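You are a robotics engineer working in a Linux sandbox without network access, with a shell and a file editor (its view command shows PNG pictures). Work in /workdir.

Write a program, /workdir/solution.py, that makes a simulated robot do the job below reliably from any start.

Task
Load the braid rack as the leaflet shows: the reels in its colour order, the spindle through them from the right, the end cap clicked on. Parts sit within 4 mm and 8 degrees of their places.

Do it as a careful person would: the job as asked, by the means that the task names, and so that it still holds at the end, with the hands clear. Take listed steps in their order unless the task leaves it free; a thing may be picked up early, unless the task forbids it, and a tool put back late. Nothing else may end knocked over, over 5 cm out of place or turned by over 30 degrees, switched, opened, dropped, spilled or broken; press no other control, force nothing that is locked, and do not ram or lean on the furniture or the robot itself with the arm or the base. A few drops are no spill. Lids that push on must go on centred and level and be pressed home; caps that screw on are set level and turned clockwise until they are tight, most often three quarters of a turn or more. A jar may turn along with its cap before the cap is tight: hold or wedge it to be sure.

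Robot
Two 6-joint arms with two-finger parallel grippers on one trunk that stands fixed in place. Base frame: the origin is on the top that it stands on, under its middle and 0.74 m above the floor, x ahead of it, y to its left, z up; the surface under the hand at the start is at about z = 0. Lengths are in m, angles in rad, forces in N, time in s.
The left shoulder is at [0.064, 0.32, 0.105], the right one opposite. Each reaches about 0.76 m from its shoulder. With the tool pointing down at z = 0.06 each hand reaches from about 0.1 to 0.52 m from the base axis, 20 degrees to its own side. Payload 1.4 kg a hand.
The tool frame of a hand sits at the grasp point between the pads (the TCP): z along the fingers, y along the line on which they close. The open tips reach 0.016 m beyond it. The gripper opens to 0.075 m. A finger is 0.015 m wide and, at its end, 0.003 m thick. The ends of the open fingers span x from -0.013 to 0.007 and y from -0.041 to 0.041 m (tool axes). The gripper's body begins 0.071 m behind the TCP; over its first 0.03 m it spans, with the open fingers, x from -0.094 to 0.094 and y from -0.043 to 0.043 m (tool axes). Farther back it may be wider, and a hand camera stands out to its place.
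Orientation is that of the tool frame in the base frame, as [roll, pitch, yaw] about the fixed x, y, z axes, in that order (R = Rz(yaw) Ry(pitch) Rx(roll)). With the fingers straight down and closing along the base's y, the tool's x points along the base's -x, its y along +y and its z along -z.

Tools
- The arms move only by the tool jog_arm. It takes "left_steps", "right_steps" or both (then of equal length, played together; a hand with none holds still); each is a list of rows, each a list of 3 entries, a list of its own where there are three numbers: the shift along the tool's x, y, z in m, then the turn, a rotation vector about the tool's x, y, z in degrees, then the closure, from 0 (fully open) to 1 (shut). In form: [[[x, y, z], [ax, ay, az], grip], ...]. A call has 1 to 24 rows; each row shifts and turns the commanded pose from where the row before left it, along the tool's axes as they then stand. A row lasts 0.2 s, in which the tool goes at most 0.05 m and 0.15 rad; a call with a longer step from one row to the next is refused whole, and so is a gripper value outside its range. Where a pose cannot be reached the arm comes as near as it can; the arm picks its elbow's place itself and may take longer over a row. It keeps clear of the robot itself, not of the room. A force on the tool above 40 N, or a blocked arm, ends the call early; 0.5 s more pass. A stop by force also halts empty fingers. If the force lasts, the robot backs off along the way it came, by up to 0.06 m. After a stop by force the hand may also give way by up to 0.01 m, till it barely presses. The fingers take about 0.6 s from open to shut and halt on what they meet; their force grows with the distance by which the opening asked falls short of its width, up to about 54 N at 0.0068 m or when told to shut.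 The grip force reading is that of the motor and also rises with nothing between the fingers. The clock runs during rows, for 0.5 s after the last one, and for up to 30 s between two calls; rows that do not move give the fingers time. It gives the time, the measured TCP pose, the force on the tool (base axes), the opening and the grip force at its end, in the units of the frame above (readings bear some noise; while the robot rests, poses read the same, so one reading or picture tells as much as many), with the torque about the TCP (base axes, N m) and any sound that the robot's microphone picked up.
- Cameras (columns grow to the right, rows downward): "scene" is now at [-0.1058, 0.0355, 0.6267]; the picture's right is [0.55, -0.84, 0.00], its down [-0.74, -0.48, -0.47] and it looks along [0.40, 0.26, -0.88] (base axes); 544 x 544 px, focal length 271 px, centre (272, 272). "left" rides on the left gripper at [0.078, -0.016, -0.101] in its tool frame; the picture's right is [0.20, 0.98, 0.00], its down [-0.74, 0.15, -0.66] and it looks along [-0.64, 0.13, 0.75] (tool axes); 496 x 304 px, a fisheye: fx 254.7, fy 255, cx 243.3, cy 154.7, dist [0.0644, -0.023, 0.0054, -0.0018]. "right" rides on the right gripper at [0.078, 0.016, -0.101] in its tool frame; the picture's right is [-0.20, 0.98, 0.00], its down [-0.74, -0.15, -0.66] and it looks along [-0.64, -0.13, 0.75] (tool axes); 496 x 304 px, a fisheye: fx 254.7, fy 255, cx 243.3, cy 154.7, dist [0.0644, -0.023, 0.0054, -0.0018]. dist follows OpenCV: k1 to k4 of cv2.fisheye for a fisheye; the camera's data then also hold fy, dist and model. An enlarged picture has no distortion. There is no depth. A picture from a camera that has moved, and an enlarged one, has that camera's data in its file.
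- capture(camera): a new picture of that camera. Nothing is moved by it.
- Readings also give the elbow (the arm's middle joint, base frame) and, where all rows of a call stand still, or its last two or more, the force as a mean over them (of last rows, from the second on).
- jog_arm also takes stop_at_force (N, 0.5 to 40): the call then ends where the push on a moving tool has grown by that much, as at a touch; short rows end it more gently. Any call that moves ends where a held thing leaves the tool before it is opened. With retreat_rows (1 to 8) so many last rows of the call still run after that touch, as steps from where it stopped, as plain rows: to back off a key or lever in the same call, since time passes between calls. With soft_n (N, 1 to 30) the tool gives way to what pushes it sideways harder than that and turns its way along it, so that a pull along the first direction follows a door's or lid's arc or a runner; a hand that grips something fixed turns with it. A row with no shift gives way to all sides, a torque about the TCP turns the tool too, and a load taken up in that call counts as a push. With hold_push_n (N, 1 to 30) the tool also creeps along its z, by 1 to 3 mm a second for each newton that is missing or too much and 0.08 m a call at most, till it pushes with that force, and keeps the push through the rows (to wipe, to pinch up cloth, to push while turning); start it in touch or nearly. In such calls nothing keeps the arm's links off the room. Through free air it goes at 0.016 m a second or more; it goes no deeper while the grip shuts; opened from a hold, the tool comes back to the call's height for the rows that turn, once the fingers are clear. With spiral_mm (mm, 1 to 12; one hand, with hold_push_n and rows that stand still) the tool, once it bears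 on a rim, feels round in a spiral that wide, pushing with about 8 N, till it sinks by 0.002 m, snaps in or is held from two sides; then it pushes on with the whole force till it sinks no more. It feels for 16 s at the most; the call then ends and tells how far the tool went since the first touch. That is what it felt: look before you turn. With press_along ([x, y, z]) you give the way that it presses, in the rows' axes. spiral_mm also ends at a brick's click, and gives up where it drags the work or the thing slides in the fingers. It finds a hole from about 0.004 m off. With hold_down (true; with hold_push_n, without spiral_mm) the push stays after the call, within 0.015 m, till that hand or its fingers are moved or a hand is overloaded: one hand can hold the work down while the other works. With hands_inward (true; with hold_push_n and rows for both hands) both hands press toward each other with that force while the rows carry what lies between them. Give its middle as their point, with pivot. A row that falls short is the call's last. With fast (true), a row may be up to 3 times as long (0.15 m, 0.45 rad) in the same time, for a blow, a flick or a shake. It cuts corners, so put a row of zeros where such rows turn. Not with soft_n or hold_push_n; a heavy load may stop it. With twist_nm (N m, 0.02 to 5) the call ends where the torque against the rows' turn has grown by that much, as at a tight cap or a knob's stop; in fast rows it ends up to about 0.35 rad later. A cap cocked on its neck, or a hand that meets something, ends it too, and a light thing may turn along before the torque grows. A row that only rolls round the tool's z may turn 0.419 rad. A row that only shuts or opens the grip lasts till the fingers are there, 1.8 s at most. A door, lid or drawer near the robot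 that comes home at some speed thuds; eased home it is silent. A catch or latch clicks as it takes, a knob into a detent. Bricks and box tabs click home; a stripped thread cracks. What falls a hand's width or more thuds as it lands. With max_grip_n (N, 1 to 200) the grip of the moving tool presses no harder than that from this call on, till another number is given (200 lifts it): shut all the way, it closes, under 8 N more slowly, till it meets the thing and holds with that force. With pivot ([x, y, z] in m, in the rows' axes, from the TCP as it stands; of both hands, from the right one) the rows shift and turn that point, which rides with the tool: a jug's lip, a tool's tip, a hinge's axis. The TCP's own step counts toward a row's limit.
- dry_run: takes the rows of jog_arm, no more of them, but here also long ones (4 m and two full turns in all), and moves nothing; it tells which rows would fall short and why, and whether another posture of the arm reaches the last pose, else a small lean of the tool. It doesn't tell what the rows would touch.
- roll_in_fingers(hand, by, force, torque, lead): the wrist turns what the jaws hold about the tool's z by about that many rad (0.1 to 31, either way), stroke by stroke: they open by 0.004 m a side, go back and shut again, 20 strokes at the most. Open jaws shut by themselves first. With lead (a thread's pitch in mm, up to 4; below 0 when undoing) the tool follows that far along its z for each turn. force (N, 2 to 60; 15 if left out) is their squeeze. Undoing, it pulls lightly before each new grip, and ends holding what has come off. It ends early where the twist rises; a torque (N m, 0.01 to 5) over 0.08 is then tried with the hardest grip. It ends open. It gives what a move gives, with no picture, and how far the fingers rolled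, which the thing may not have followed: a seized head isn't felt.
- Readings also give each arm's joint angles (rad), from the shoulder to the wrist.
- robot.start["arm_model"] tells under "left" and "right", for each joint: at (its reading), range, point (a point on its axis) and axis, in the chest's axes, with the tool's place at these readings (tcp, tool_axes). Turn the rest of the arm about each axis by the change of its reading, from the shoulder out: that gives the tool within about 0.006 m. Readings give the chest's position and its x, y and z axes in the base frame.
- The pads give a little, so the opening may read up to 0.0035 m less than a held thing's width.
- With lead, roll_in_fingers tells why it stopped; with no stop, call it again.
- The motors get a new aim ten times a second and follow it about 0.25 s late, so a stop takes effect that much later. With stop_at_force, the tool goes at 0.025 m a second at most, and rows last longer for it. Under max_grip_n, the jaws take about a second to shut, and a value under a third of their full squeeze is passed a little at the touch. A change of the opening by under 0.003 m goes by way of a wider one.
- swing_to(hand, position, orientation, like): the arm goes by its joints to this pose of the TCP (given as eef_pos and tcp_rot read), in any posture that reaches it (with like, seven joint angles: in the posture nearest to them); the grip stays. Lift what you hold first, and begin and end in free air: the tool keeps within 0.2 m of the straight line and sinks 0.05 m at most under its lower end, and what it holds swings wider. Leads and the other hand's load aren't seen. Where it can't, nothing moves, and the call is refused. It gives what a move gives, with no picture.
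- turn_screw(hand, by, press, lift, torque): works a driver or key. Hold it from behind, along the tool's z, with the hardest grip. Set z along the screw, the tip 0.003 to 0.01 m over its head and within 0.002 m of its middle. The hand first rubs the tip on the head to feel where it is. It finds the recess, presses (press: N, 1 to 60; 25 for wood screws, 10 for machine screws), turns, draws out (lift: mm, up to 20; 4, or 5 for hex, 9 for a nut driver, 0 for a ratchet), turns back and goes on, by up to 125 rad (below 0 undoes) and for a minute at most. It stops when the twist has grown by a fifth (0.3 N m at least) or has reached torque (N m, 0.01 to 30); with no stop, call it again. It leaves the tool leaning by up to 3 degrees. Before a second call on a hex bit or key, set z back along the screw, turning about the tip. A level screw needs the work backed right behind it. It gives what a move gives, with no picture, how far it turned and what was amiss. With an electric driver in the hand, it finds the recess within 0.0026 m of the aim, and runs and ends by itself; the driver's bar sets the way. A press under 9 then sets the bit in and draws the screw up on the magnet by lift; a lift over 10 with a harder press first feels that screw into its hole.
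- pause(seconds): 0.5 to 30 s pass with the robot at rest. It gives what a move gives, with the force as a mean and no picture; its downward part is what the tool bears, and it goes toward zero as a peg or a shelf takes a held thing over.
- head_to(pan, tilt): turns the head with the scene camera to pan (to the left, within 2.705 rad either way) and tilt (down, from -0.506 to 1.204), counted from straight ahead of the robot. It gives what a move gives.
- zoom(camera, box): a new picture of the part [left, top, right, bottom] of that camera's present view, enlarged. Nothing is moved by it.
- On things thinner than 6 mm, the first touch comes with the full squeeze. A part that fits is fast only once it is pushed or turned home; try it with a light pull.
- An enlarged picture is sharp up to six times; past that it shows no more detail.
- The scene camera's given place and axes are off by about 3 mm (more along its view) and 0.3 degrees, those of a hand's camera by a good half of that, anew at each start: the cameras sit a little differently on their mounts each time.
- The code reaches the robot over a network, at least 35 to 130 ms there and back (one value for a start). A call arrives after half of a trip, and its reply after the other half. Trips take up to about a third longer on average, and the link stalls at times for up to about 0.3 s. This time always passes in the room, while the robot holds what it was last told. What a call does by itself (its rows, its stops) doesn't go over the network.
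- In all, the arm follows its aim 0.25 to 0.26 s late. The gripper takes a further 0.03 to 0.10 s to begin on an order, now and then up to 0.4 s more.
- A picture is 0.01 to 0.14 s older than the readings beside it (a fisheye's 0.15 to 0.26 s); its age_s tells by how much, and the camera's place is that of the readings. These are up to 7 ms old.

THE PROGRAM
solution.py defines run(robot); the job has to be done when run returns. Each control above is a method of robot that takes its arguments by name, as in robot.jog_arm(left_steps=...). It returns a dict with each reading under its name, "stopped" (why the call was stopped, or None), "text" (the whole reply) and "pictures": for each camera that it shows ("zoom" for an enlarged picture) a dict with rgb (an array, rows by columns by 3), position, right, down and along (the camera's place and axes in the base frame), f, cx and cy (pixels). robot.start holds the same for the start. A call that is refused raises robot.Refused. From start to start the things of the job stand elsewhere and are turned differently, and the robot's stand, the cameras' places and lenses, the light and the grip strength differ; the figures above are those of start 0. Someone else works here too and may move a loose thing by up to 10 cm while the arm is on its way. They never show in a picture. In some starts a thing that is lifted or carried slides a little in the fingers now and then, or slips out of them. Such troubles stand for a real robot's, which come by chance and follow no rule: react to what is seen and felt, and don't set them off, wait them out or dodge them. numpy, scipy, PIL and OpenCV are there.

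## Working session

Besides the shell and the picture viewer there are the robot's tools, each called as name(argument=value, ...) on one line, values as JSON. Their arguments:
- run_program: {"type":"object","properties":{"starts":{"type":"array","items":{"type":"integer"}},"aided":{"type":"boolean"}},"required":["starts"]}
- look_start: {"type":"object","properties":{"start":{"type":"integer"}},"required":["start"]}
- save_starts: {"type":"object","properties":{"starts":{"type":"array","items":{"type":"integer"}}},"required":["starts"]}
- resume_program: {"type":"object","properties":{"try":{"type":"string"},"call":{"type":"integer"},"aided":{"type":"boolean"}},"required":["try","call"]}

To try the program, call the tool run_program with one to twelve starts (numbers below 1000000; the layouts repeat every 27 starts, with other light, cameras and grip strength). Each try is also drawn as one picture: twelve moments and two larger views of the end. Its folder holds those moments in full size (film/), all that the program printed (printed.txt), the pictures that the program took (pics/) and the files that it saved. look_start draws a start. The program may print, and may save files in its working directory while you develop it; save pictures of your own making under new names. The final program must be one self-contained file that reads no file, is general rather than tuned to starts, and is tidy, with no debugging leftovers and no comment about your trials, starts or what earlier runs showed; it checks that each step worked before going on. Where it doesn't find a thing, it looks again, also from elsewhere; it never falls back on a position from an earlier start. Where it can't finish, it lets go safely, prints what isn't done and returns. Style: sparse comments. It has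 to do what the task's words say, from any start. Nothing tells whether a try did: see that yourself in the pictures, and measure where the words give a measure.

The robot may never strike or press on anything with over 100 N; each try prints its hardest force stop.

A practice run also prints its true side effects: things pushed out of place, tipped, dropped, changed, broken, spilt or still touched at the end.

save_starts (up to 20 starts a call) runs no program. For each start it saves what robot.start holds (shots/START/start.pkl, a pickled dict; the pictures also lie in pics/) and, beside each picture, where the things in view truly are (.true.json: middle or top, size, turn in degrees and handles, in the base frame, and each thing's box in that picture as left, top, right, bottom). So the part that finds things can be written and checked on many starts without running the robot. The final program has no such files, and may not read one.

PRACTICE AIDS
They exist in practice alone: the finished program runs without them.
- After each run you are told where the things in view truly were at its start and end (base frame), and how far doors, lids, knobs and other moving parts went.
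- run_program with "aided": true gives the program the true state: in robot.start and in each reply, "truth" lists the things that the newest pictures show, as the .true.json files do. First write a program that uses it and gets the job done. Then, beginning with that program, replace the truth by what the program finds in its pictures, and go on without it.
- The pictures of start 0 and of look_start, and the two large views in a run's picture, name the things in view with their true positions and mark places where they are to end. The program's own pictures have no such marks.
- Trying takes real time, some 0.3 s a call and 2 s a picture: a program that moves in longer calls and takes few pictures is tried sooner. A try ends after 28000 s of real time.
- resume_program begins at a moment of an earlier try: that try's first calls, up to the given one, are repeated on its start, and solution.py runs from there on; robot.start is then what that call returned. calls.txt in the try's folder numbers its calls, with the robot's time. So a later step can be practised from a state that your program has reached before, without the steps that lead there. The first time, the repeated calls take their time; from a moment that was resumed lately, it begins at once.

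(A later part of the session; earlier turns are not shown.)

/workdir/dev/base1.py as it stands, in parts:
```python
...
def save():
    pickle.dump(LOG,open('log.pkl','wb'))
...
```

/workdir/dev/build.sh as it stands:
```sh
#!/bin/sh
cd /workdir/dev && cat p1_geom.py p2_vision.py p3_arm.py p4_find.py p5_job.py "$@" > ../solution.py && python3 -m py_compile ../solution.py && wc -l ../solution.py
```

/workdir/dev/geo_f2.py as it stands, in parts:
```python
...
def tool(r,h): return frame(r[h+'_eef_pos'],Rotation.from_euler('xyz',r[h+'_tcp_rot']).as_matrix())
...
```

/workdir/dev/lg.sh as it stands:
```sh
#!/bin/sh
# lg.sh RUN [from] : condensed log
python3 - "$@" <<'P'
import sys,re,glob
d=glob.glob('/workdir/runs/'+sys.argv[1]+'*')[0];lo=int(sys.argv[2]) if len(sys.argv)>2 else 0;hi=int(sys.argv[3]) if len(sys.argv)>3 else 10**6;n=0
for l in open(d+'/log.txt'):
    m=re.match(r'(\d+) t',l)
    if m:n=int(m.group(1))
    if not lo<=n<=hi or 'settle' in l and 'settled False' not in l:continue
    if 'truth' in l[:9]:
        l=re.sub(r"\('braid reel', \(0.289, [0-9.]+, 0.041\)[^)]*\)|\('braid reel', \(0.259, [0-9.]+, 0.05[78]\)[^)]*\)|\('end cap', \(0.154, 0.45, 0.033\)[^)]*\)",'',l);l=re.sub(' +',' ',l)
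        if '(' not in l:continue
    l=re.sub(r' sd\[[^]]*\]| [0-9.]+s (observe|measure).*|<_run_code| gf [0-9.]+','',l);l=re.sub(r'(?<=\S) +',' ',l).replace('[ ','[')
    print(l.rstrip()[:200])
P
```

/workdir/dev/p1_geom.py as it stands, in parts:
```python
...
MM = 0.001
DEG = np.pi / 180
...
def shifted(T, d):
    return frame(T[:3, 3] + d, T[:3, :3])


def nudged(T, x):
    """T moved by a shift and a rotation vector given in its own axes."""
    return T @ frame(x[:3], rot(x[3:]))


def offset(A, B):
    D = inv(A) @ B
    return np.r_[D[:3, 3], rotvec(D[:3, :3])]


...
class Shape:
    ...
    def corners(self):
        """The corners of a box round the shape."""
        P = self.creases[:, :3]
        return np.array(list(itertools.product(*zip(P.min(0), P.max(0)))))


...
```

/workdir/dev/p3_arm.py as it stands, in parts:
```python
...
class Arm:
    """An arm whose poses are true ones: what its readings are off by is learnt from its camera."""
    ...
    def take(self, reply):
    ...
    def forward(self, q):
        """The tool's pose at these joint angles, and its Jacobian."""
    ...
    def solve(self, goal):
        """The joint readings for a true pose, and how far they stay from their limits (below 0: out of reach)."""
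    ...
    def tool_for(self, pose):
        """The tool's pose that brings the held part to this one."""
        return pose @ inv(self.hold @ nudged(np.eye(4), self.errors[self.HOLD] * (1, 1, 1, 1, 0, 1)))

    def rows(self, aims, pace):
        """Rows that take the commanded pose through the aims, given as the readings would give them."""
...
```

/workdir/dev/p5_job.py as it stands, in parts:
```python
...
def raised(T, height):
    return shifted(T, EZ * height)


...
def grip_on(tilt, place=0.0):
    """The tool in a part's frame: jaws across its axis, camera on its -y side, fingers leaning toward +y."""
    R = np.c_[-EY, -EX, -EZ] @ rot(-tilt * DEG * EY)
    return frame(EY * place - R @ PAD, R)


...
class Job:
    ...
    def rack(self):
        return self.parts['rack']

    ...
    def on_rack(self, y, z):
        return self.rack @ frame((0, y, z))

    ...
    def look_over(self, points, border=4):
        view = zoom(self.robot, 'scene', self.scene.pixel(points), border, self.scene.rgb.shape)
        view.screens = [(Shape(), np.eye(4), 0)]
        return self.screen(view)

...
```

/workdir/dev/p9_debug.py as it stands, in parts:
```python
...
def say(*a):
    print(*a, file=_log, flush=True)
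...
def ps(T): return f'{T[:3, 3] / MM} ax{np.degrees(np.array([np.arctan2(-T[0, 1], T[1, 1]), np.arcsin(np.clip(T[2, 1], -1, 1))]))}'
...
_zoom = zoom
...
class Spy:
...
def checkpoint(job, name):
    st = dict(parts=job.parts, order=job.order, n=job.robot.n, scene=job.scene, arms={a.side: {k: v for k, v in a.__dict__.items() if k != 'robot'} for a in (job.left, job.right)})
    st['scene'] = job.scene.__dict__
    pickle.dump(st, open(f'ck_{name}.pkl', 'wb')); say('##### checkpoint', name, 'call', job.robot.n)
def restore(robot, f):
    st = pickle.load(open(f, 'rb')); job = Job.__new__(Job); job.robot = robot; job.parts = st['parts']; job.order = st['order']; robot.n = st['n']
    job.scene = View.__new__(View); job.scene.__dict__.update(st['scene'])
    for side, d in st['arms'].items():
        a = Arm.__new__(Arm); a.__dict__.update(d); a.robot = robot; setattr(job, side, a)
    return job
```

resume_program(try="012_start2", call=262, aided=true)

```text
start 2: the program ran to its end; ended at 421 s after 44 calls; force stops 0; side effects: rk spindle is still touched; rk cap is still touched; picture: runs/014_start2/film.png
truly, at the start (base frame, m): braid reel middle [0.289, 0.475, 0.041], turned 145.0 degrees; braid reel middle [0.289, 0.64, 0.041], turned 145.0 degrees; braid reel middle [0.289, 0.42, 0.041], turned 145.0 degrees; braid reel middle [0.289, 0.585, 0.041], turned 145.0 degrees; braid reel middle [0.289, 0.53, 0.041], turned 145.0 degrees; steel spindle middle [0.154, 0.025, 0.037], turned -83.0 degrees; end cap middle [0.154, 0.45, 0.033], turned 90.0 degrees; fabric bolt middle [0.414, -0.31, 0.02], turned -89.0 degrees; fabric bolt middle [0.414, 0.81, 0.02], turned -91.0 degrees; braid board middle [0.239, 0.25, 0.02],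 turned -90.0 degrees; braid rack middle [0.259, 0.25, 0.046], turned -90.0 degrees
truly, at the end (base frame, m): braid reel middle [0.259, 0.313, 0.057], turned 180.0 degrees; braid reel middle [0.259, 0.282, 0.057], turned 0.0 degrees; braid reel middle [0.259, 0.251, 0.057], turned 0.0 degrees; braid reel middle [0.259, 0.22, 0.057], turned 0.0 degrees; braid reel middle [0.259, 0.189, 0.057], turned 0.0 degrees; steel spindle middle [0.259, 0.244, 0.058], turned 146.0 degrees; end cap middle [0.259, 0.354, 0.057], turned -53.0 degrees; braid rack middle [0.259, 0.251, 0.046], turned -90.0 degrees; braid board middle [0.239, 0.25, 0.02], turned -90.0 degrees; braid leaflet middle [0.535, 0.301, 0.133], turned -92.0 degrees
```

```bash
cd /workdir; dev/lg.sh 014
```

```text
263 t375.1 l travel<pick tcp[149.1 455. 118.8] lag[4.2 -2.8 -3.6][-0.9 -0.8 -0.8] F[0.3 1.2 0.5] gap 74.6
 truth 264 ('braid rack', (0.259, 0.25, 0.046), -90.0, 0) ('steel spindle', (0.259, 0.245, 0.058), 144.0, 90)
  fit001 cap call264 share 0.65 sup 73 chi 1 d[-6.4 0.5 0.9 1.1 0. 0. ] at [147.6 450.5 33.9] ax[0. 1.1]
265 t377.2 l move<pick tcp[142.4 450.6 77.8] lag[5. 0.3 -6. ][-0.4 -1.1 -0.4] F[0.9 -0.6 0.6] gap 74.6
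  fit002 cap call268 share 0.70 sup 77 chi 0 d[-0.3 -1.2 0.3 -0.1 -0. 0.1] at [147.3 449.4 34.1] ax[0.1 1. ]
269 t381.1 l move<pick tcp[144.9 449.1 51.6] lag[3.1 1.1 -4.7][-0.1 -0.2 -0.3] F[-0.1 -0.5 0.8] gap 74.6
272 t384.5 l set_grip<pick tcp[147.3 450.7 46.6] lag[3.2 0.7 -4. ][-0. -0.1 -0.1] F[0.3 1.1 -0.9] gap 22.8 {'max_grip_n': 200}
273 t386.1 l move<pick tcp[145.1 451.7 122.8] lag[2.6 -0.6 -1.2][-0.4 0.2 -0.7] F[1.5 -0.9 -0.6] gap 22.8
##### checkpoint cap call 273
274 t387.9 l travel tcp[252. 378.4 112.7] lag[5.9 -0.2 -1.9][-0.7 -0.7 0.5] F[-0.5 0.1 0.3] gap 22.8
 truth 275 ('end cap', (0.257, 0.377, 0.102), 12.0, 90) ('steel spindle', (0.259, 0.245, 0.058), 146.0, 90)
  fit003 cap call275 share 0.70 sup 61 chi 0 d[-0.2 0.2 -0. 0.5 0. 0.2] at [251.5 377.2 100.2] ax[-0.8 1. ]
  fit004 rack call275 share 0.68 sup 75 chi 3 d[-5.5 1.7 -4.5 0.8 1. 0.3] at [253.5 251.7 7.5] ax[0.3 0.8]
MOUTH [-3.2 10.7 44.6] [256.1 376.6 102.9] ax[-1. 0.3]
276 t391.7 l move<bring tcp[254.8 373.3 74.4] lag[4.9 -0.2 -3.8][0.1 -0.1 0.3] F[-1. 0.3 0.3] gap 22.8
MOUTH [0.1 5.5 0.1] [259.1 371.5 58.3] ax[0.2 -0. ]
 truth 279 ('end cap', (0.26, 0.373, 0.057), 7.0, 90) ('steel spindle', (0.259, 0.245, 0.058), 148.0, 90)
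  fit005 cap call279 share 0.68 sup 59 chi 0 d[-0. 0.1 -0.3 0.1 0. 0. ] at [259.1 371.6 58. ] ax[0.2 0.1]
  fit006 rack call279 share 0.76 sup 50 chi 2 d[-0.8 -1.2 1.5 -0. -0.2 -0.2] at [258.2 248.8 13.5] ax[-0.2 -0. ]
MOUTH [0.7 6.7 -1.6] [259.6 372.7 56.7] ax[0.4 0.1]
280 t396.3 l nudge tcp[260.2 372.1 70.9] lag[4.4 -0.2 -3. ][0.1 -0.4 -0.1] F[1.6 1.2 0.2] gap 22.8
MOUTH [0.8 4.7 -0. ] [259.8 370.7 58.3] ax[0.1 0.5]
 truth 281 ('end cap', (0.26, 0.371, 0.059), -5.0, 90)
  fit007 cap call281 share 0.68 sup 58 chi 0 d[-0. 0.1 -0. 0. 0. 0. ] at [259.8 370.8 58.3] ax[0.1 0.6]
  fit008 rack call281 share 0.76 sup 56 chi 0 d[-0.2 -0.1 0.1 0. -0.1 -0. ] at [258.8 249.9 12.1] ax[-0. 0.]
MOUTH [0.9 4.9 -0.2] [259.9 370.9 58.1] ax[0.2 0.5]
282 t398.7 l nudge tcp[260.3 371.3 71.1] lag[3.4 -0.2 -3. ][0. -0.3 -0.2] F[1.2 0.9 0.3] gap 22.8
MOUTH [1. 4. 0.1] [259.9 370. 58.4] ax[0.2 0.7]
 truth 283 ('braid rack', (0.259, 0.251, 0.046), -90.0, 0) ('end cap', (0.26, 0.37, 0.059), -8.0, 90) ('steel spindle', (0.259, 0.245, 0.058), 149.0, 90)
  fit009 cap call283 share 0.66 sup 55 chi 0 d[-0. 0. -0. 0. 0. 0.] at [259.9 370. 58.4] ax[0.2 0.7]
  fit010 rack call283 share 0.77 sup 57 chi 0 d[-0.1 0.1 0. 0. 0. -0.1] at [258.9 250.1 12. ] ax[-0.1 0. ]
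MOUTH [0.9 4. -0. ] [259.9 370. 58.3] ax[0.2 0.6]
284 t401.1 l nudge tcp[259.1 370.7 70.6] lag[3.8 -0. -2.6][0.1 -0.5 -0. ] F[0.6 0.9 -0.8] gap 22.8
MOUTH [-0.3 3.5 -0.4] [258.7 369.5 57.9] ax[0.2 0.6]
 truth 285 ('end cap', (0.259, 0.369, 0.058), -5.0, 90)
  fit011 cap call285 share 0.67 sup 56 chi 0 d[-0. 0. -0. 0. 0. 0.] at [258.7 369.5 57.9] ax[0.2 0.6]
  fit012 rack call285 share 0.75 sup 57 chi 1 d[-0.1 0.3 -0. 0. 0. 0. ] at [258.9 250.3 12. ] ax[0. 0.]
MOUTH [-0.2 3.3 -0.4] [258.8 369.3 57.9] ax[0.2 0.6]
286 t403.3 l nudge tcp[259.1 371.3 70.6] lag[4. -0.1 -2.1][0.1 -0.5 -0.2] F[-0.5 0. -0.5] gap 22.8
MOUTH [-0.2 4. -0.4] [258.7 370. 57.9] ax[0.4 0.6]
 truth 287 ('end cap', (0.259, 0.369, 0.059), -6.0, 90) ('steel spindle', (0.259, 0.245, 0.058), 150.0, 90)
  fit013 cap call287 share 0.65 sup 55 chi 0 d[-0. 0. -0. 0. 0. 0.] at [258.7 370. 57.9] ax[0.4 0.6]
  fit014 rack call287 share 0.75 sup 57 chi 2 d[-0. 0.5 0. -0. -0. 0.1] at [259. 250.5 12. ] ax[0.1 -0. ]
MOUTH [-0.1 3.7 -0.5] [258.8 369.7 57.8] ax[0.4 0.6]
 truth 288 ('end cap', (0.259, 0.369, 0.059), -7.0, 90)
##### checkpoint capaim call 288
289 t405.9 l _run_code<_run_module_as_main tcp[258.9 368.1 71.2] lag[4.1 -0.8 -2.8][0.1 -0.5 0.1] F[0.3 0.7 0.4] gap 22.8 {'rest': 2}
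MOUTH [-0.5 0.8 0.2] [258.5 366.8 58.5] ax[0.2 0.6]
   right [262.3 136.1 67.3] [-0.3 -1. -0.5]
 truth 290 ('end cap', (0.258, 0.367, 0.059), -9.0, 90) ('steel spindle', (0.259, 0.245, 0.058), 151.0, 90)
  fit015 cap call290 share 0.68 sup 54 chi 0 d[-0. 0. -0. 0. 0. 0.] at [258.4 366.8 58.5] ax[0.2 0.6]
  fit016 rack call290 share 0.72 sup 57 chi 0 d[-0.2 -0.4 0. 0. -0. -0. ] at [258.8 249.6 12. ] ax[-0. 0.]
MOUTH [-0.4 1.1 0.2] [258.6 367.1 58.6] ax[0.2 0.6]
##### checkpoint push0 call 291
292 t408.5 l _run_code<_run_module_as_main tcp[258.9 365.1 70.4] lag[4. -1.5 -2. ][-0. -0.6 0.1] F[0.5 0.9 -0.4] gap 22.8 {'rest': 2}
MOUTH [-0.4 -2.1 -0.6] [258.5 363.9 57.7] ax[0.3 0.8]
   right [262.2 136.3 67.4] [0. -1.9 -0.2]
 truth 293 ('end cap', (0.258, 0.364, 0.058), -15.0, 90)
  fit017 cap call293 share 0.69 sup 51 chi 0 d[0. 0. -0. 0. -0. -0.] at [258.5 363.9 57.7] ax[0.3 0.8]
  fit018 rack call293 share 0.75 sup 64 chi 0 d[0. -0.1 0. 0. -0. -0. ] at [259. 249.9 12. ] ax[-0. 0.]
MOUTH [-0.5 -2. -0.7] [258.5 364. 57.7] ax[0.3 0.8]
 truth 294 ('end cap', (0.258, 0.364, 0.058), -15.0, 89)
##### checkpoint push1 call 294
295 t411.1 l _run_code<_run_module_as_main tcp[259.6 362.3 69.9] lag[3.1 -2.6 -1.6][-0.5 -0.4 0.2] F[1.4 1.6 -0.2] gap 22.8 {'rest': 2}
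MOUTH [0.2 -4.8 -1.3] [259.2 361.2 57.2] ax[0.1 1.4]
   right [262.1 136.3 67.5] [-0.1 -1.9 -0.4]
 truth 296 ('end cap', (0.259, 0.362, 0.058), -34.0, 89)
  fit019 cap call296 share 0.64 sup 38 chi 0 d[-0. -0. -0. 0. 0. 0.] at [259.2 361.2 57.2] ax[0.1 1.4]
  fit020 rack call296 share 0.67 sup 61 chi 0 d[-0.1 -0.4 0.3 -0. -0. -0. ] at [258.9 249.6 12.3] ax[-0. -0.]
MOUTH [0.2 -4.5 -1.5] [259.2 361.5 57. ] ax[0.1 1.4]
##### checkpoint push2 call 297
298 t414.4 l _run_code<_run_module_as_main tcp[259.5 358.2 69.3] lag[3.1 -2.1 -1.1][-0.5 -0.6 0.1] F[1.2 0.6 0. ] gap 22.8 {'rest': 2}
MOUTH [0.1 -8.9 -1.9] [259.1 357.1 56.6] ax[0.2 1.4]
   right [262.1 136.3 67.5] [-0.6 -1.7 -1.8]
 truth 299 ('end cap', (0.259, 0.357, 0.057), -30.0, 89)
  fit021 cap call299 share 0.81 sup 20 chi 0 d[-0. -0. 0. 0. 0. 0.] at [259. 357.1 56.6] ax[0.2 1.4]
  fit022 rack call299 share 0.71 sup 71 chi 0 d[-0. -0. 0.1 -0. 0. 0. ] at [259. 250. 12.1] ax[0. -0.]
MOUTH [0.1 -8.9 -2. ] [259.1 357.1 56.5] ax[0.2 1.5]
##### checkpoint push3 call 300
301 t417.2 l _run_code<_run_module_as_main tcp[259.5 355.6 69. ] lag[3. -3.5 -0.9][-0.9 -0.5 0.2] F[0.2 3.6 1.9] gap 22.8 {'rest': 2}
MOUTH [0.1 -11.4 -2.3] [259.1 354.5 56.3] ax[0.1 1.9]
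   right [262. 136.2 67.5] [-0.4 -2.2 -0.3]
 truth 302 ('end cap', (0.259, 0.355, 0.057), -42.0, 88)
  fit023 cap call302 share 0.77 sup 18 chi 0 d[-0. 0. 0. -0. 0. 0.] at [259.1 354.6 56.3] ax[0.1 1.9]
  fit024 rack call302 share 0.73 sup 72 chi 0 d[-0.5 -0.3 0.1 -0.1 0.1 -0.1] at [258.5 249.7 12.1] ax[-0.1 -0.1]
MOUTH [0.4 -11.2 -2.3] [259.4 354.8 56.3] ax[0.1 1.9]
##### checkpoint push4 call 303
304 t419.8 l _run_code<_run_module_as_main tcp[260.3 354.5 69.3] lag[2.4 -6.2 -1.2][-1.5 -0.5 0.2] F[1.4 4.1 2.7] gap 22.8 {'rest': 2}
MOUTH [0.8 -12.3 -2.2] [259.8 353.7 56.5] ax[0.1 2.5]
   right [261.7 135.5 67.3] [0.5 -2.4 -0.3]
 truth 305 ('end cap', (0.259, 0.354, 0.057), -50.0, 88) ('steel spindle', (0.259, 0.244, 0.058), 147.0, 90)
  fit025 cap call305 share 0.77 sup 18 chi 0 d[0. -0. -0. -0. 0. 0.] at [259.8 353.7 56.5] ax[0.1 2.5]
  fit026 rack call305 share 0.74 sup 73 chi 0 d[0.2 -0.2 0.2 -0. -0.1 -0. ] at [259.2 249.8 12.2] ax[-0. -0.]
MOUTH [0.7 -12.2 -2.3] [259.6 353.8 56.4] ax[0.1 2.6]
 truth 306 ('end cap', (0.259, 0.354, 0.057), -53.0, 88) ('steel spindle', (0.259, 0.244, 0.058), 146.0, 90)
##### checkpoint push5 call 306
```

```bash
cd /workdir; ls runs/014_start2/pics | tail -8; python3 - <<'E'
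from PIL import Image
import glob
d='runs/014_start2/'
fs=sorted(glob.glob(d+'pics/*_zoom.png'),key=lambda f:int(f.split('/')[-1].split('_')[0]))
ims=[Image.open(f).convert('RGB').resize((600,600)) for f in (d+'fit013_cap.jpg',d+'fit019_cap.jpg',d+'fit026_rack.jpg',fs[-13],fs[-7],fs[-1])]
M=Image.new('RGB',(1800,1200))
for k,i in enumerate(ims):M.paste(i,(600*(k%3),600*(k//3)))
M.save('m.png')
E
```

```text
347_zoom.json
347_zoom.png
348_zoom.json
348_zoom.png
350_zoom.json
350_zoom.png
351_zoom.json
351_zoom.png
```

View /workdir/m.png

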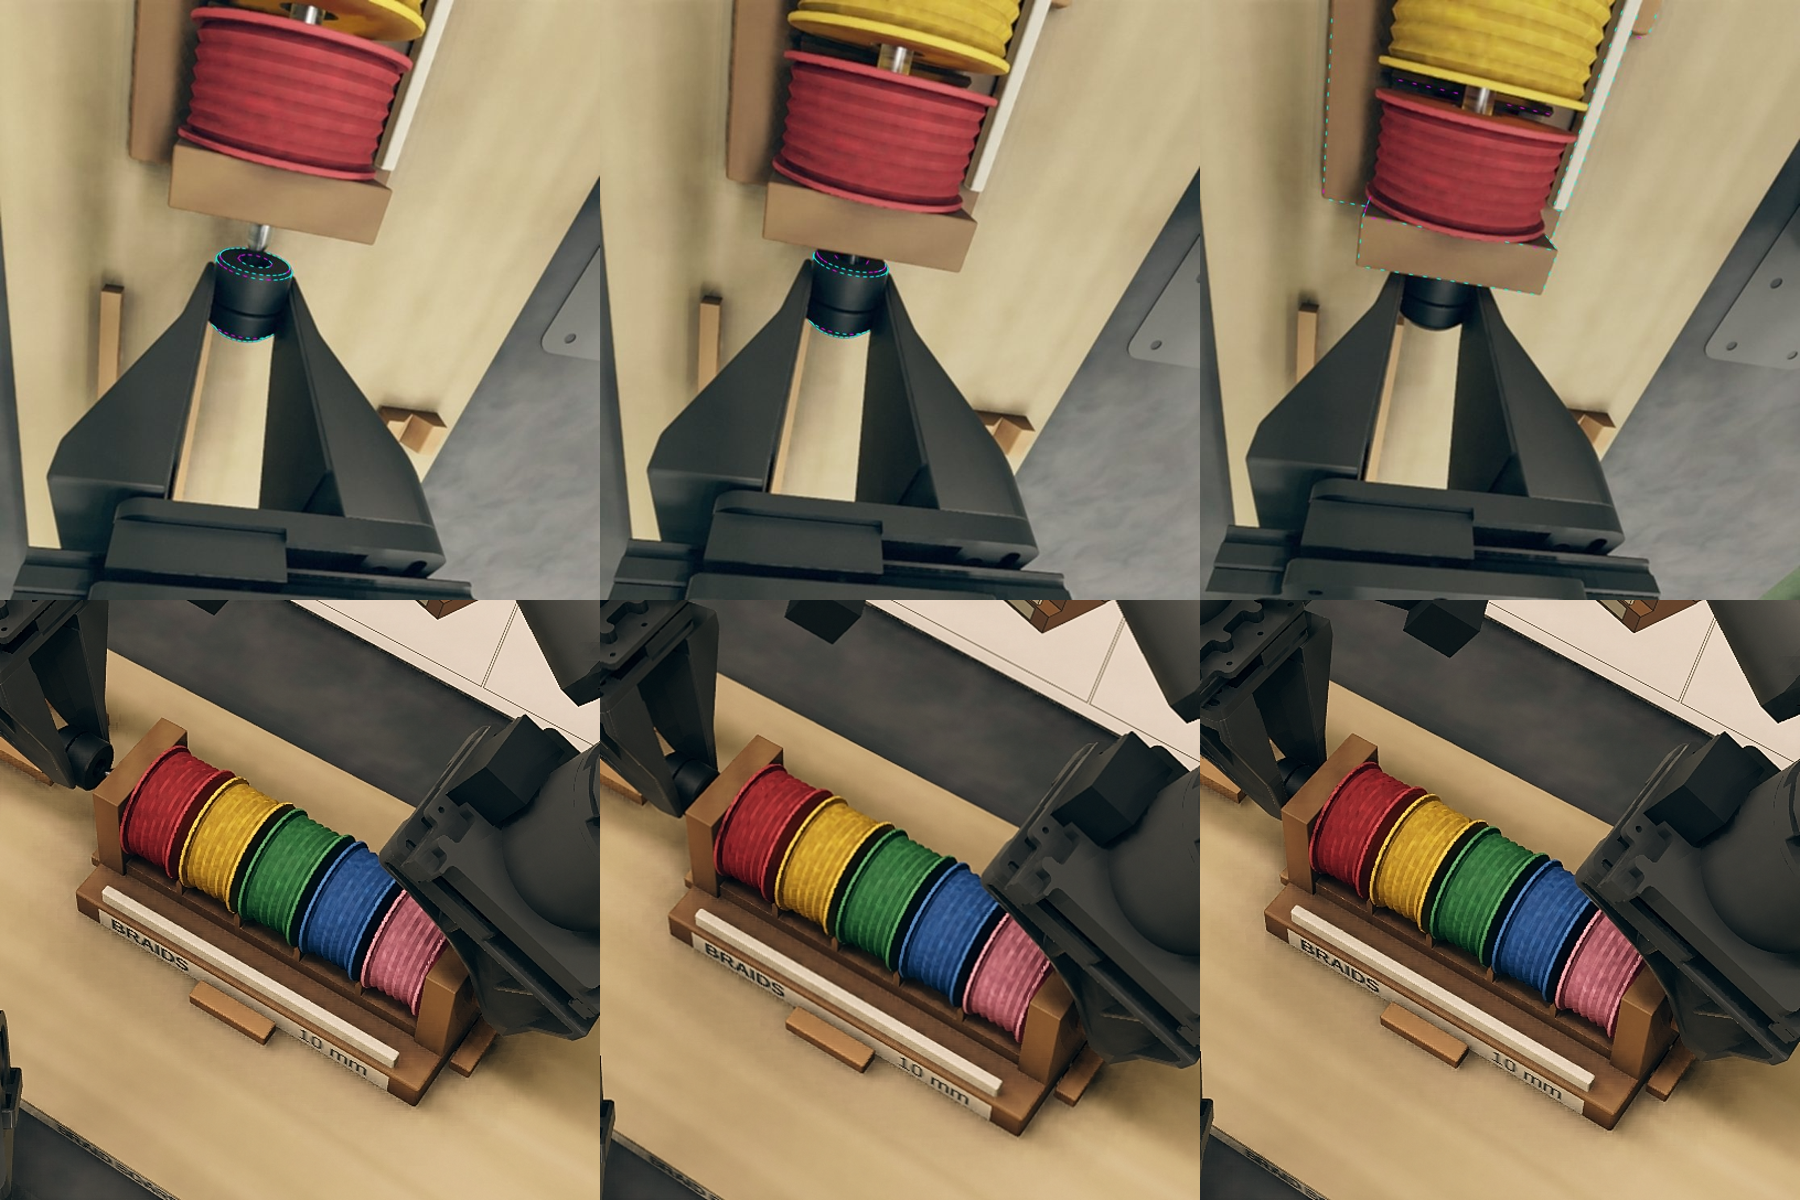

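```bash
cd /workdir; cat > dev/x6.py <<'E'
def run(robot):
    robot = Spy(robot); job = restore(robot, '/workdir/runs/014_start2/ck_push5.pkl')
    try:
        L, R = job.left, job.right; axis = job.rack[:3, 1]
        home = job.on_rack(0.102, 0.0462)
        goals = {L: L.tool_for(home), R: R.tool_for(job.on_rack(-0.005, 0.0462))}
        rec = []
        for f in (4, 5, 7, 9, 11, 13, 15, 17, 19, 21, 24, 27):
            steps = {}
            for arm, way in ((L, -axis), (R, axis)):
                g = goals[arm]; g = shifted(g, way * (way @ (arm.tool[:3, 3] - g[:3, 3]) + (f + way @ arm.force) * 1.0 * MM))
                aim = nudged(arm.command, 0.75 * offset(arm.tool, g))
                steps[arm.side + '_steps'] = arm.rows([aim] * 3, 0.05)
            r = robot.jog_arm(**steps)
            for arm in (L, R):
                arm.take(r); lag = offset(arm.read, arm.command)
                say(f, arm.side, ps(arm.part), 'lag', arm.read[:3, :3] @ lag[:3] / MM, arm.read[:3, :3] @ lag[3:] / DEG, 'F', arm.force, np.array(r[arm.side + '_ft_torque']) * 10, 'gap', arm.gap / MM)
                rec.append((arm.side, arm.q, arm.read, arm.command, arm.force, r[arm.side + '_ft_torque'], arm.forward(arm.q)[1]))
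            job.look_over(job.corners('cap', 'spindle'))
            checkpoint(job, f'f{f}')
            if 'click' in r['text']: say(r['text']); say([k for k in r]); break
        pickle.dump(rec, open('rec.pkl', 'wb'))
    except Exception:
        say(traceback.format_exc()); print(traceback.format_exc()[-600:])
E
dev/build.sh p9_debug.py x6.py
```

```text
870 ../solution.py
```

resume_program(try="014_start2", call=306, aided=true)

```text
start 2: the program ran to its end; ended at 437 s after 24 calls; force stops 0; side effects: rk spindle is still touched; rk cap is still touched; picture: runs/015_start2/film.png
truly, at the start (base frame, m): braid reel middle [0.289, 0.475, 0.041], turned 145.0 degrees; braid reel middle [0.289, 0.64, 0.041], turned 145.0 degrees; braid reel middle [0.289, 0.42, 0.041], turned 145.0 degrees; braid reel middle [0.289, 0.585, 0.041], turned 145.0 degrees; braid reel middle [0.289, 0.53, 0.041], turned 145.0 degrees; steel spindle middle [0.154, 0.025, 0.037], turned -83.0 degrees; end cap middle [0.154, 0.45, 0.033], turned 90.0 degrees; fabric bolt middle [0.414, -0.31, 0.02], turned -89.0 degrees; fabric bolt middle [0.414, 0.81, 0.02], turned -91.0 degrees; braid board middle [0.239, 0.25, 0.02], turned -90.0 degrees; braid rack middle [0.259, 0.25, 0.046], turned -90.0 degrees
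truly, at the end (base frame, m): braid reel middle [0.26, 0.313, 0.057], turned -180.0 degrees; braid reel middle [0.26, 0.281, 0.057], turned 0.0 degrees; braid reel middle [0.26, 0.25, 0.057], turned -1.0 degrees; braid reel middle [0.259, 0.219, 0.057], turned -1.0 degrees; braid reel middle [0.259, 0.189, 0.057], turned -1.0 degrees; steel spindle middle [0.26, 0.243, 0.057], turned -178.0 degrees; end cap middle [0.261, 0.352, 0.057], turned -2.0 degrees; braid rack middle [0.26, 0.25, 0.046], turned -90.0 degrees; braid board middle [0.239, 0.25, 0.02], turned -90.0 degrees; braid leaflet middle [0.535, 0.301, 0.133], turned -92.0 degrees
```

```bash
cd /workdir; dev/lg.sh 015
```

```text
4 left [259.3 354.8 55.7] ax[1. 2.] lag [2.4 -6.5 0.4] [-2.5 -0.4 -0.7] F [-1.1 0.7 0.4] [0.3 0.3 0.2] gap 22.5
4 right [259. 243.6 55.6] ax[-0.1 -0.8] lag [-0.1 5.6 1.5] [1.2 -0.3 0. ] F [0.9 1.4 3.1] [-0.9 0.3 0. ] gap 23.0
 truth 308 ('braid rack', (0.259, 0.251, 0.046), -90.0, 0) ('end cap', (0.259, 0.354, 0.057), -38.0, 89) ('steel spindle', (0.259, 0.244, 0.057), -177.0, 90)
##### checkpoint f4 call 308
5 left [260.4 355. 56.1] ax[0.6 1.1] lag [1.6 -9.8 1.9] [-3.1 -0.4 -0.6] F [-1. 1. -1.] [0.4 0. 0.1] gap 22.5
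5 right [258.9 244.6 56. ] ax[-0.2 -0.7] lag [0.5 9.4 2.2] [1.8 -0.2 0.2] F [-0.5 -3.9 -1.8] [0.4 0. -0.1] gap 23.0
 truth 310 ('end cap', (0.26, 0.354, 0.057), -15.0, 90) ('steel spindle', (0.259, 0.244, 0.057), 177.0, 90)
##### checkpoint f5 call 310
7 left [260.4 354.6 56.6] ax[0.5 1. ] lag [0.4 -13.6 3.1] [-3.8 -0.2 -0.9] F [0.7 2.3 -0.7] [0.8 0. 0.4] gap 22.5
7 right [258.4 244.9 55.8] ax[-0.2 -0.7] lag [0.6 11.7 3. ] [2.3 -0.2 0.4] F [-2. -4.9 -0.6] [0.7 -0.2 0.9] gap 23.0
##### checkpoint f7 call 312
9 left [260.6 352.8 57.1] ax[-0.3 1.1] lag [-0.7 -17. 4. ] [-4.8 0.1 -0.4] F [-0.8 7.5 0.3] [0.1 0.1 0.3] gap 22.5
9 right [258.1 245. 55.9] ax[-0.2 -1.1] lag [2.1 15.4 3.4] [3.4 -0.5 0.5] F [-1. -8.5 -0.3] [1.8 -0.3 0. ] gap 23.0
 truth 314 ('end cap', (0.26, 0.353, 0.058), -25.0, 89) ('steel spindle', (0.259, 0.243, 0.058), 173.0, 90)
##### checkpoint f9 call 314
11 left [260.4 352.7 56.9] ax[-0.3 1.1] lag [-1.8 -19.4 5. ] [-5.6 0.2 -0.2] F [-0.6 8.3 -0.5] [0.3 0.2 0.3] gap 22.5
11 right [257.7 244.2 54.9] ax[-0.2 -1.1] lag [3.1 17.2 4.6] [4. -0.6 0.7] F [-1. -6.2 3.1] [-0.3 -0.4 0.4] gap 23.0
 truth 316 ('end cap', (0.26, 0.353, 0.058), -27.0, 89) ('steel spindle', (0.259, 0.243, 0.057), -154.0, 90)
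##### checkpoint f11 call 316
13 left [260.9 351.1 57.1] ax[-0.7 1.1] lag [-3.2 -22.1 6.3] [-6.7 0.4 0.3] F [-0.8 9.7 1. ] [-0.1 0.2 0.2] gap 22.5
13 right [258.2 245.4 55.1] ax[-0.2 -1.2] lag [4.3 21.8 5.7] [5.1 -0.8 0.8] F [-2.1 -8.9 1.2] [0.4 -0.7 -0.2] gap 23.0
 truth 318 ('braid rack', (0.259, 0.25, 0.046), -90.0, 0) ('end cap', (0.261, 0.353, 0.057), -37.0, 89) ('steel spindle', (0.26, 0.243, 0.057), -169.0, 90)
##### checkpoint f13 call 318
15 left [259.8 350.5 57. ] ax[-0.7 1.2] lag [-4. -26.1 7.6] [-7.7 0.8 0.4] F [2.7 9.5 1. ] [0.4 0.7 0.1] gap 22.5
15 right [258.9 245.3 54.8] ax[-0.3 -1.3] lag [4.9 26.2 6.7] [6.1 -1.1 1. ] F [-2.2 -9.3 4.4] [-0.6 -0.1 1. ] gap 23.0
 truth 320 ('end cap', (0.26, 0.353, 0.057), -44.0, 89) ('steel spindle', (0.26, 0.243, 0.057), -166.0, 90)
##### checkpoint f15 call 320
  !! 321 None ['heard: snap']
17 left [259.5 350.3 57.2] ax[-0.7 1.8] lag [-4.5 -30.9 8.7] [-9.2 1.3 0.9] F [0.5 14.1 2.6] [-1. 0.8 -0.2] gap 22.5
17 right [259.5 246.3 54.5] ax[-0.3 -1.4] lag [5.7 30.6 8.3] [7.2 -1.4 1.1] F [-2.1 -12. 4.5] [0.4 -0.4 0.9] gap 23.0
 truth 322 ('braid reel', (0.26, 0.313, 0.057), -180.0, 90) ('end cap', (0.261, 0.353, 0.057), -63.0, 88) ('steel spindle', (0.26, 0.244, 0.057), -176.0, 90)
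##### checkpoint f17 call 322
19 left [260.5 350.3 56.3] ax[-0.4 1.6] lag [-5.1 -34.1 10.6] [-10.3 1.3 1.2] F [-2.2 13. 5.8] [-0.1 -0.1 -0.4] gap 22.5
19 right [259. 246.6 54.4] ax[-0.3 -1.5] lag [6.2 35.4 9.7] [8.3 -1.7 1.3] F [-1.4 -14.4 3.5] [1.9 0. 1. ] gap 23.0
 truth 324 ('braid reel', (0.26, 0.281, 0.057), 0.0, 90) ('braid reel', (0.26, 0.313, 0.057), 180.0, 90) ('end cap', (0.261, 0.352, 0.057), -37.0, 89) ('steel spindle', (0.26, 0.244, 0.057), 180.0, 90
##### checkpoint f19 call 324
21 left [260. 349. 56.8] ax[-0.3 1.9] lag [-5.9 -38.8 12.5] [-11.8 1.6 1.4] F [-0.9 18.3 6.1] [-1. 0. -0.3] gap 22.5
21 right [259. 246.6 54.4] ax[-0.3 -1.5] lag [6.6 40.2 11.2] [9.4 -2. 1.6] F [-0.2 -13.5 8. ] [1.5 0. 1.2] gap 23.0
 truth 326 ('end cap', (0.261, 0.352, 0.057), -15.0, 90) ('steel spindle', (0.26, 0.243, 0.057), -174.0, 90)
##### checkpoint f21 call 326
24 left [260.2 349. 56.2] ax[-0.1 1.7] lag [-6.3 -42.7 14.7] [-12.9 1.4 1.4] F [-1. 17.7 7.6] [1. -0.4 -1. ] gap 22.5
24 right [258.4 247.2 54.5] ax[-0.3 -1.5] lag [7.3 47.3 13.2] [10.6 -2.2 1.8] F [-1.3 -17.3 7. ] [1. 0.5 1.2] gap 23.0
 truth 328 ('end cap', (0.261, 0.352, 0.057), 0.0, 90) ('steel spindle', (0.26, 0.243, 0.057), 180.0, 90)
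##### checkpoint f24 call 328
27 left [259.5 347.5 56.6] ax[-0.3 2.1] lag [-6.9 -48.2 17.1] [-14.7 1.8 1.6] F [-1.6 23.9 7. ] [-0.1 0.5 -0.9] gap 22.5
27 right [258.2 247.4 53.4] ax[-0.3 -2. ] lag [8.2 54. 15.3] [12.3 -2.7 2. ] F [-0.5 -18.4 9.5] [1.5 -0.2 1.3] gap 23.0
 truth 330 ('braid rack', (0.26, 0.25, 0.046), -90.0, 0) ('braid reel', (0.26, 0.25, 0.057), -1.0, 90) ('end cap', (0.261, 0.352, 0.057), -2.0, 90) ('steel spindle', (0.26, 0.243, 0.057), -178.0, 90)
##### checkpoint f27 call 330
```

```bash
cd /workdir; cat > dev/t_k.py <<'E'
exec(open('/workdir/dev/util.py').read())
rec=pickle.load(open('/workdir/runs/015_start2/rec.pkl','rb'))
class R: start=pickle.load(open('/workdir/shots/2/start.pkl','rb'))
for side in ('left','right'):
    a=Arm(R,side);D=[];Tq=[]
    for s,q,read,cmd,F,tq,J in rec:
        if s!=side: continue
        a.errors[:]=0;a.slack[:]=0
        dq=a.solve(cmd)[0]-a.solve(read)[0];t=-J.T@np.r_[F,tq];D.append(dq);Tq.append(t)
        print(side[0],dq/DEG,t)
    D=np.array(D);Tq=np.array(Tq);print('K',[round(np.polyfit(D[:,j],Tq[:,j],1)[0],1) for j in range(6)], 'K0',(D*Tq).sum(0)/(D*D).sum(0))
E
python3 dev/t_k.py
```

```text
l [ 0.23  0.92 -0.2   0.37 -2.23 -0.64] [ 0.23  0.04 -0.09 -0.15 -0.21  0.02]
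l [ 0.48  0.64 -0.08  0.87 -2.75 -0.41] [ 0.27 -0.17 -0.26 -0.   -0.31  0.03]
l [ 0.78  0.48  0.05  1.43 -3.29 -0.4 ] [ 0.45 -0.01  0.46  0.5  -0.34 -0.07]
l [ 0.85  0.42  0.21  1.98 -4.    0.01] [ 1.56  0.18  1.08  0.77 -1.06  0.01]
l [ 0.78  0.38  0.3   2.48 -4.63  0.09] [ 1.7   0.06  1.1   0.95 -1.22  0.  ]
l [ 0.51  0.36  0.4   3.12 -5.51  0.25] [ 1.98  0.33  1.55  0.99 -1.31  0.02]
l [ 0.82  0.42  0.41  3.82 -6.18  0.58] [ 1.72  0.43  2.4   1.64 -1.04 -0.13]
l [ 1.06  0.77  0.37  4.58 -7.3   1.17] [ 2.72  0.65  2.8   1.63 -1.67 -0.01]
l [ 1.02  0.67  0.48  5.11 -8.27  1.21] [ 2.65  1.23  2.7   0.95 -1.61  0.14]
l [ 1.16  0.81  0.52  5.84 -9.5   1.38] [ 3.62  1.37  3.87  1.78 -2.13  0.07]
l [  1.27   0.67   0.67   6.34 -10.6    1.27] [ 3.43  1.76  4.19  1.76 -2.13  0.15]
l [  1.53   0.9    0.6    7.24 -12.06   1.56] [ 4.7   1.62  4.74  2.28 -3.03  0.16]
K [np.float64(199.9), np.float64(92.8), np.float64(330.7), np.float64(17.6), np.float64(14.4), np.float64(3.5)] K0 [145.26  61.   358.19  17.45  12.51   3.58]
r [ 0.24 -0.03  0.05 -1.32 -0.16  0.34] [0.11 1.39 1.31 0.49 0.   0.02]
r [ 0.23  0.46 -0.73 -1.45 -0.58  0.32] [ 0.57 -0.93 -1.49 -0.95 -0.21 -0.02]
r [ 0.25  0.48 -0.8  -1.89 -0.86  0.26] [ 0.03 -0.41 -1.48 -1.21  0.01  0.01]
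r [ 0.19  0.41 -0.48 -3.2  -1.17  0.17] [ 1.27 -0.26 -1.98 -1.74 -0.39 -0.02]
r [ 0.09  0.36 -0.45 -3.75 -1.47  0.03] [ 0.77  1.18 -0.58 -1.23 -0.25  0.01]
r [ 0.1   0.44 -0.5  -4.88 -1.78  0.07] [ 0.9   0.28 -1.84 -1.96 -0.32 -0.07]
r [ 0.22  0.46 -0.42 -6.03 -1.91  0.13] [ 0.81  1.62 -1.06 -1.98 -0.22  0.  ]
r [ 0.29  0.47 -0.42 -7.13 -2.13  0.17] [ 1.4   1.67 -1.53 -2.43 -0.4   0.02]
r [ 0.38  0.49 -0.36 -8.37 -2.41  0.18] [ 2.17  1.26 -2.18 -2.81 -0.59  0.04]
r [ 0.48  0.54 -0.33 -9.59 -2.68  0.22] [ 2.5   3.35 -0.48 -2.26 -0.64  0.11]
r [  0.66   1.12  -1.23 -10.46  -2.97   0.32] [ 2.77  2.68 -1.85 -3.31 -0.73  0.04]
r [  0.78   1.13  -1.12 -12.27  -3.28   0.41] [ 3.33  3.87 -1.17 -3.28 -0.92  0.12]
K [np.float64(246.2), np.float64(147.6), np.float64(81.8), np.float64(14.8), np.float64(15.4), np.float64(12.9)] K0 [245.18 143.67 110.74  17.46  13.13   7.08]
```

```bash
cd /workdir
python3 - <<'E'
import pickle,numpy as np
s=pickle.load(open('/workdir/shots/2/start.pkl','rb'))
print(np.round(s['arm_model']['left']['range'],2).tolist()); print(np.round(s['arm_model']['left']['point'],3).tolist()); print(s.keys())
E
grep -h "spindle" runs/011_start2/log.txt | grep fit | cut -c1-190 | head -12; grep -h "TIP\|SIDE" runs/011_start2/log.txt | cut -c1-100; cat runs/015_start2/calls.txt | tail -5
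```

```text
[[-2.58, 3.02], [-1.54, 2.06], [0.0, 0.0], [0.03, 3.05], [-1.54, 1.54], [0.03, 3.11], [-2.06, 2.06]]
[[0.06, 0.3, -0.041], [0.064, 0.32, 0.0], [0.064, 0.32, 0.0], [0.08, 0.396, 0.252], [0.131, 0.642, 0.251], [0.139, 0.68, 0.177], [0.131, 0.641, 0.142]]
dict_keys(['stopped', 'text', 'time_s', 'left_eef_pos', 'left_tcp_rot', 'left_wrist_force', 'left_ft_torque', 'left_finger_gap', 'left_gripper_force', 'left_joint angles', 'left_elbow', 'right_eef_pos', 'right_tcp_rot', 'right_wrist_force', 'right_ft_torque', 'right_finger_gap', 'right_gripper_force', 'right_joint angles', 'right_elbow', 'chest position', 'chest axes', 'head pan, tilt', 'pictures', 'arm_model'])
  fit002 spindle call213 share 0.78 sup 87 chi 1 d[ 0.5  1.2 -1.5 -0.5 -0.  -0.2] sd[0.1 0.4 0.2 0.1 0.2 0.1] at [259.7  45.7  56.2] ax[-0.3 -0.9] 0.4s observe<see_held
  fit005 spindle call214 share 0.51 sup 24 chi 0 d[ 0.1  1.1  0.4 -0.  -0.   0.1] sd[1.  0.3 1.6 0.4 0.1 0.3] at [259.8  46.8  56.5] ax[-0.2 -0.9] 0.4s side<_run_code
  fit006 spindle call216 share 0.79 sup 90 chi 0 d[ 0.1  0.1 -0.2 -0.1 -0.  -0. ] sd[0.1 0.3 0.2 0.1 0.2 0.1] at [260.4  46.4  58.5] ax[-0.3 -0.5] 0.5s observe<see_held
  fit008 spindle call218 share 0.78 sup 88 chi 0 d[ 0.   0.  -0.1 -0.   0.  -0. ] sd[0.1 0.3 0.2 0.1 0.2 0.1] at [259.2  46.3  58.3] ax[-0.2 -0.6] 0.6s observe<see_held
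  fit010 spindle call220 share 0.78 sup 88 chi 0 d[-0.1  0.   0.1  0.   0.   0. ] sd[0.1 0.3 0.2 0.1 0.2 0.1] at [259.2  46.6  60.3] ax[-0.1 -0.2] 0.6s observe<see_held
  fit012 spindle call222 share 0.77 sup 87 chi 0 d[ 0.   0.  -0.1 -0.  -0.  -0. ] sd[0.1 0.3 0.2 0.1 0.2 0.1] at [258.1  45.8  59.2] ax[-0.  -0.4] 0.7s observe<see_held
  fit014 spindle call224 share 0.79 sup 90 chi 0 d[-0. -0. -0. -0.  0.  0.] sd[0.1 0.3 0.2 0.1 0.2 0.1] at [258.3  45.8  59.4] ax[-0.  -0.4] 0.6s observe<see_held
  fit017 spindle call225 share 0.55 sup 25 chi 0 d[ 0.3  0.2  0.3  0.  -0.   0. ] sd[1.  0.2 1.6 0.4 0.1 0.3] at [258.6  46.1  59.7] ax[-0.  -0.4] 0.5s side<_run_code
TIP [ 1.2 -5.4 -4.1] [259.7  45.6  56.1] ax[-0.3 -0.8]
SIDE [ 1.2 -4.3 -3.7]
TIP [ 1.8 -4.7 -0.6] [260.4  46.3  58.7] ax[-0.2 -0.4]
TIP [ 0.7 -4.9 -1.5] [259.4  46.1  58.1] ax[-0.1 -0.5]
TIP [ 0.5 -4.8 -1.3] [259.2  46.2  58.4] ax[-0.2 -0.6]
TIP [ 0.6 -4.6 -0.7] [259.3  46.4  58.9] ax[-0.1 -0.5]
TIP [ 0.5 -4.4  1.1] [259.3  46.6  60.2] ax[-0.1 -0.3]
TIP [ 0.6 -4.4  1.1] [259.3  46.6  60.2] ax[-0.1 -0.3]
TIP [-0.9 -5.3 -0. ] [258.1  45.7  59.3] ax[-0.  -0.4]
TIP [-0.4 -5.2  0.2] [258.5  45.8  59.5] ax[-0.  -0.4]
TIP [-0.5 -5.2  0.1] [258.4  45.8  59.4] ax[-0.  -0.4]
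TIP [-0.6 -5.2 -0. ] [258.4  45.8  59.3] ax[-0.  -0.4]
SIDE [-0.3 -4.9  0.3]
TIP [-2.  -1.6  0.3] [257.8  49.4  59.5] ax[ 0.4 -0.3]
TIP [-2.3  3.4  0.8] [258.4  54.4  59.7] ax[ 0.9 -0.2]
TIP [-0.3 10.1  2. ] [261.   61.1  60.8] ax[ 1.2 -0.1]
TIP [-1.5 15.   1.4] [260.8  66.   60.3] ax[ 1.7 -0.1]
326 434.5 s zoom
327 435.8 s jog_arm
328 436.0 s zoom
329 437.2 s jog_arm
330 437.3 s zoom
```

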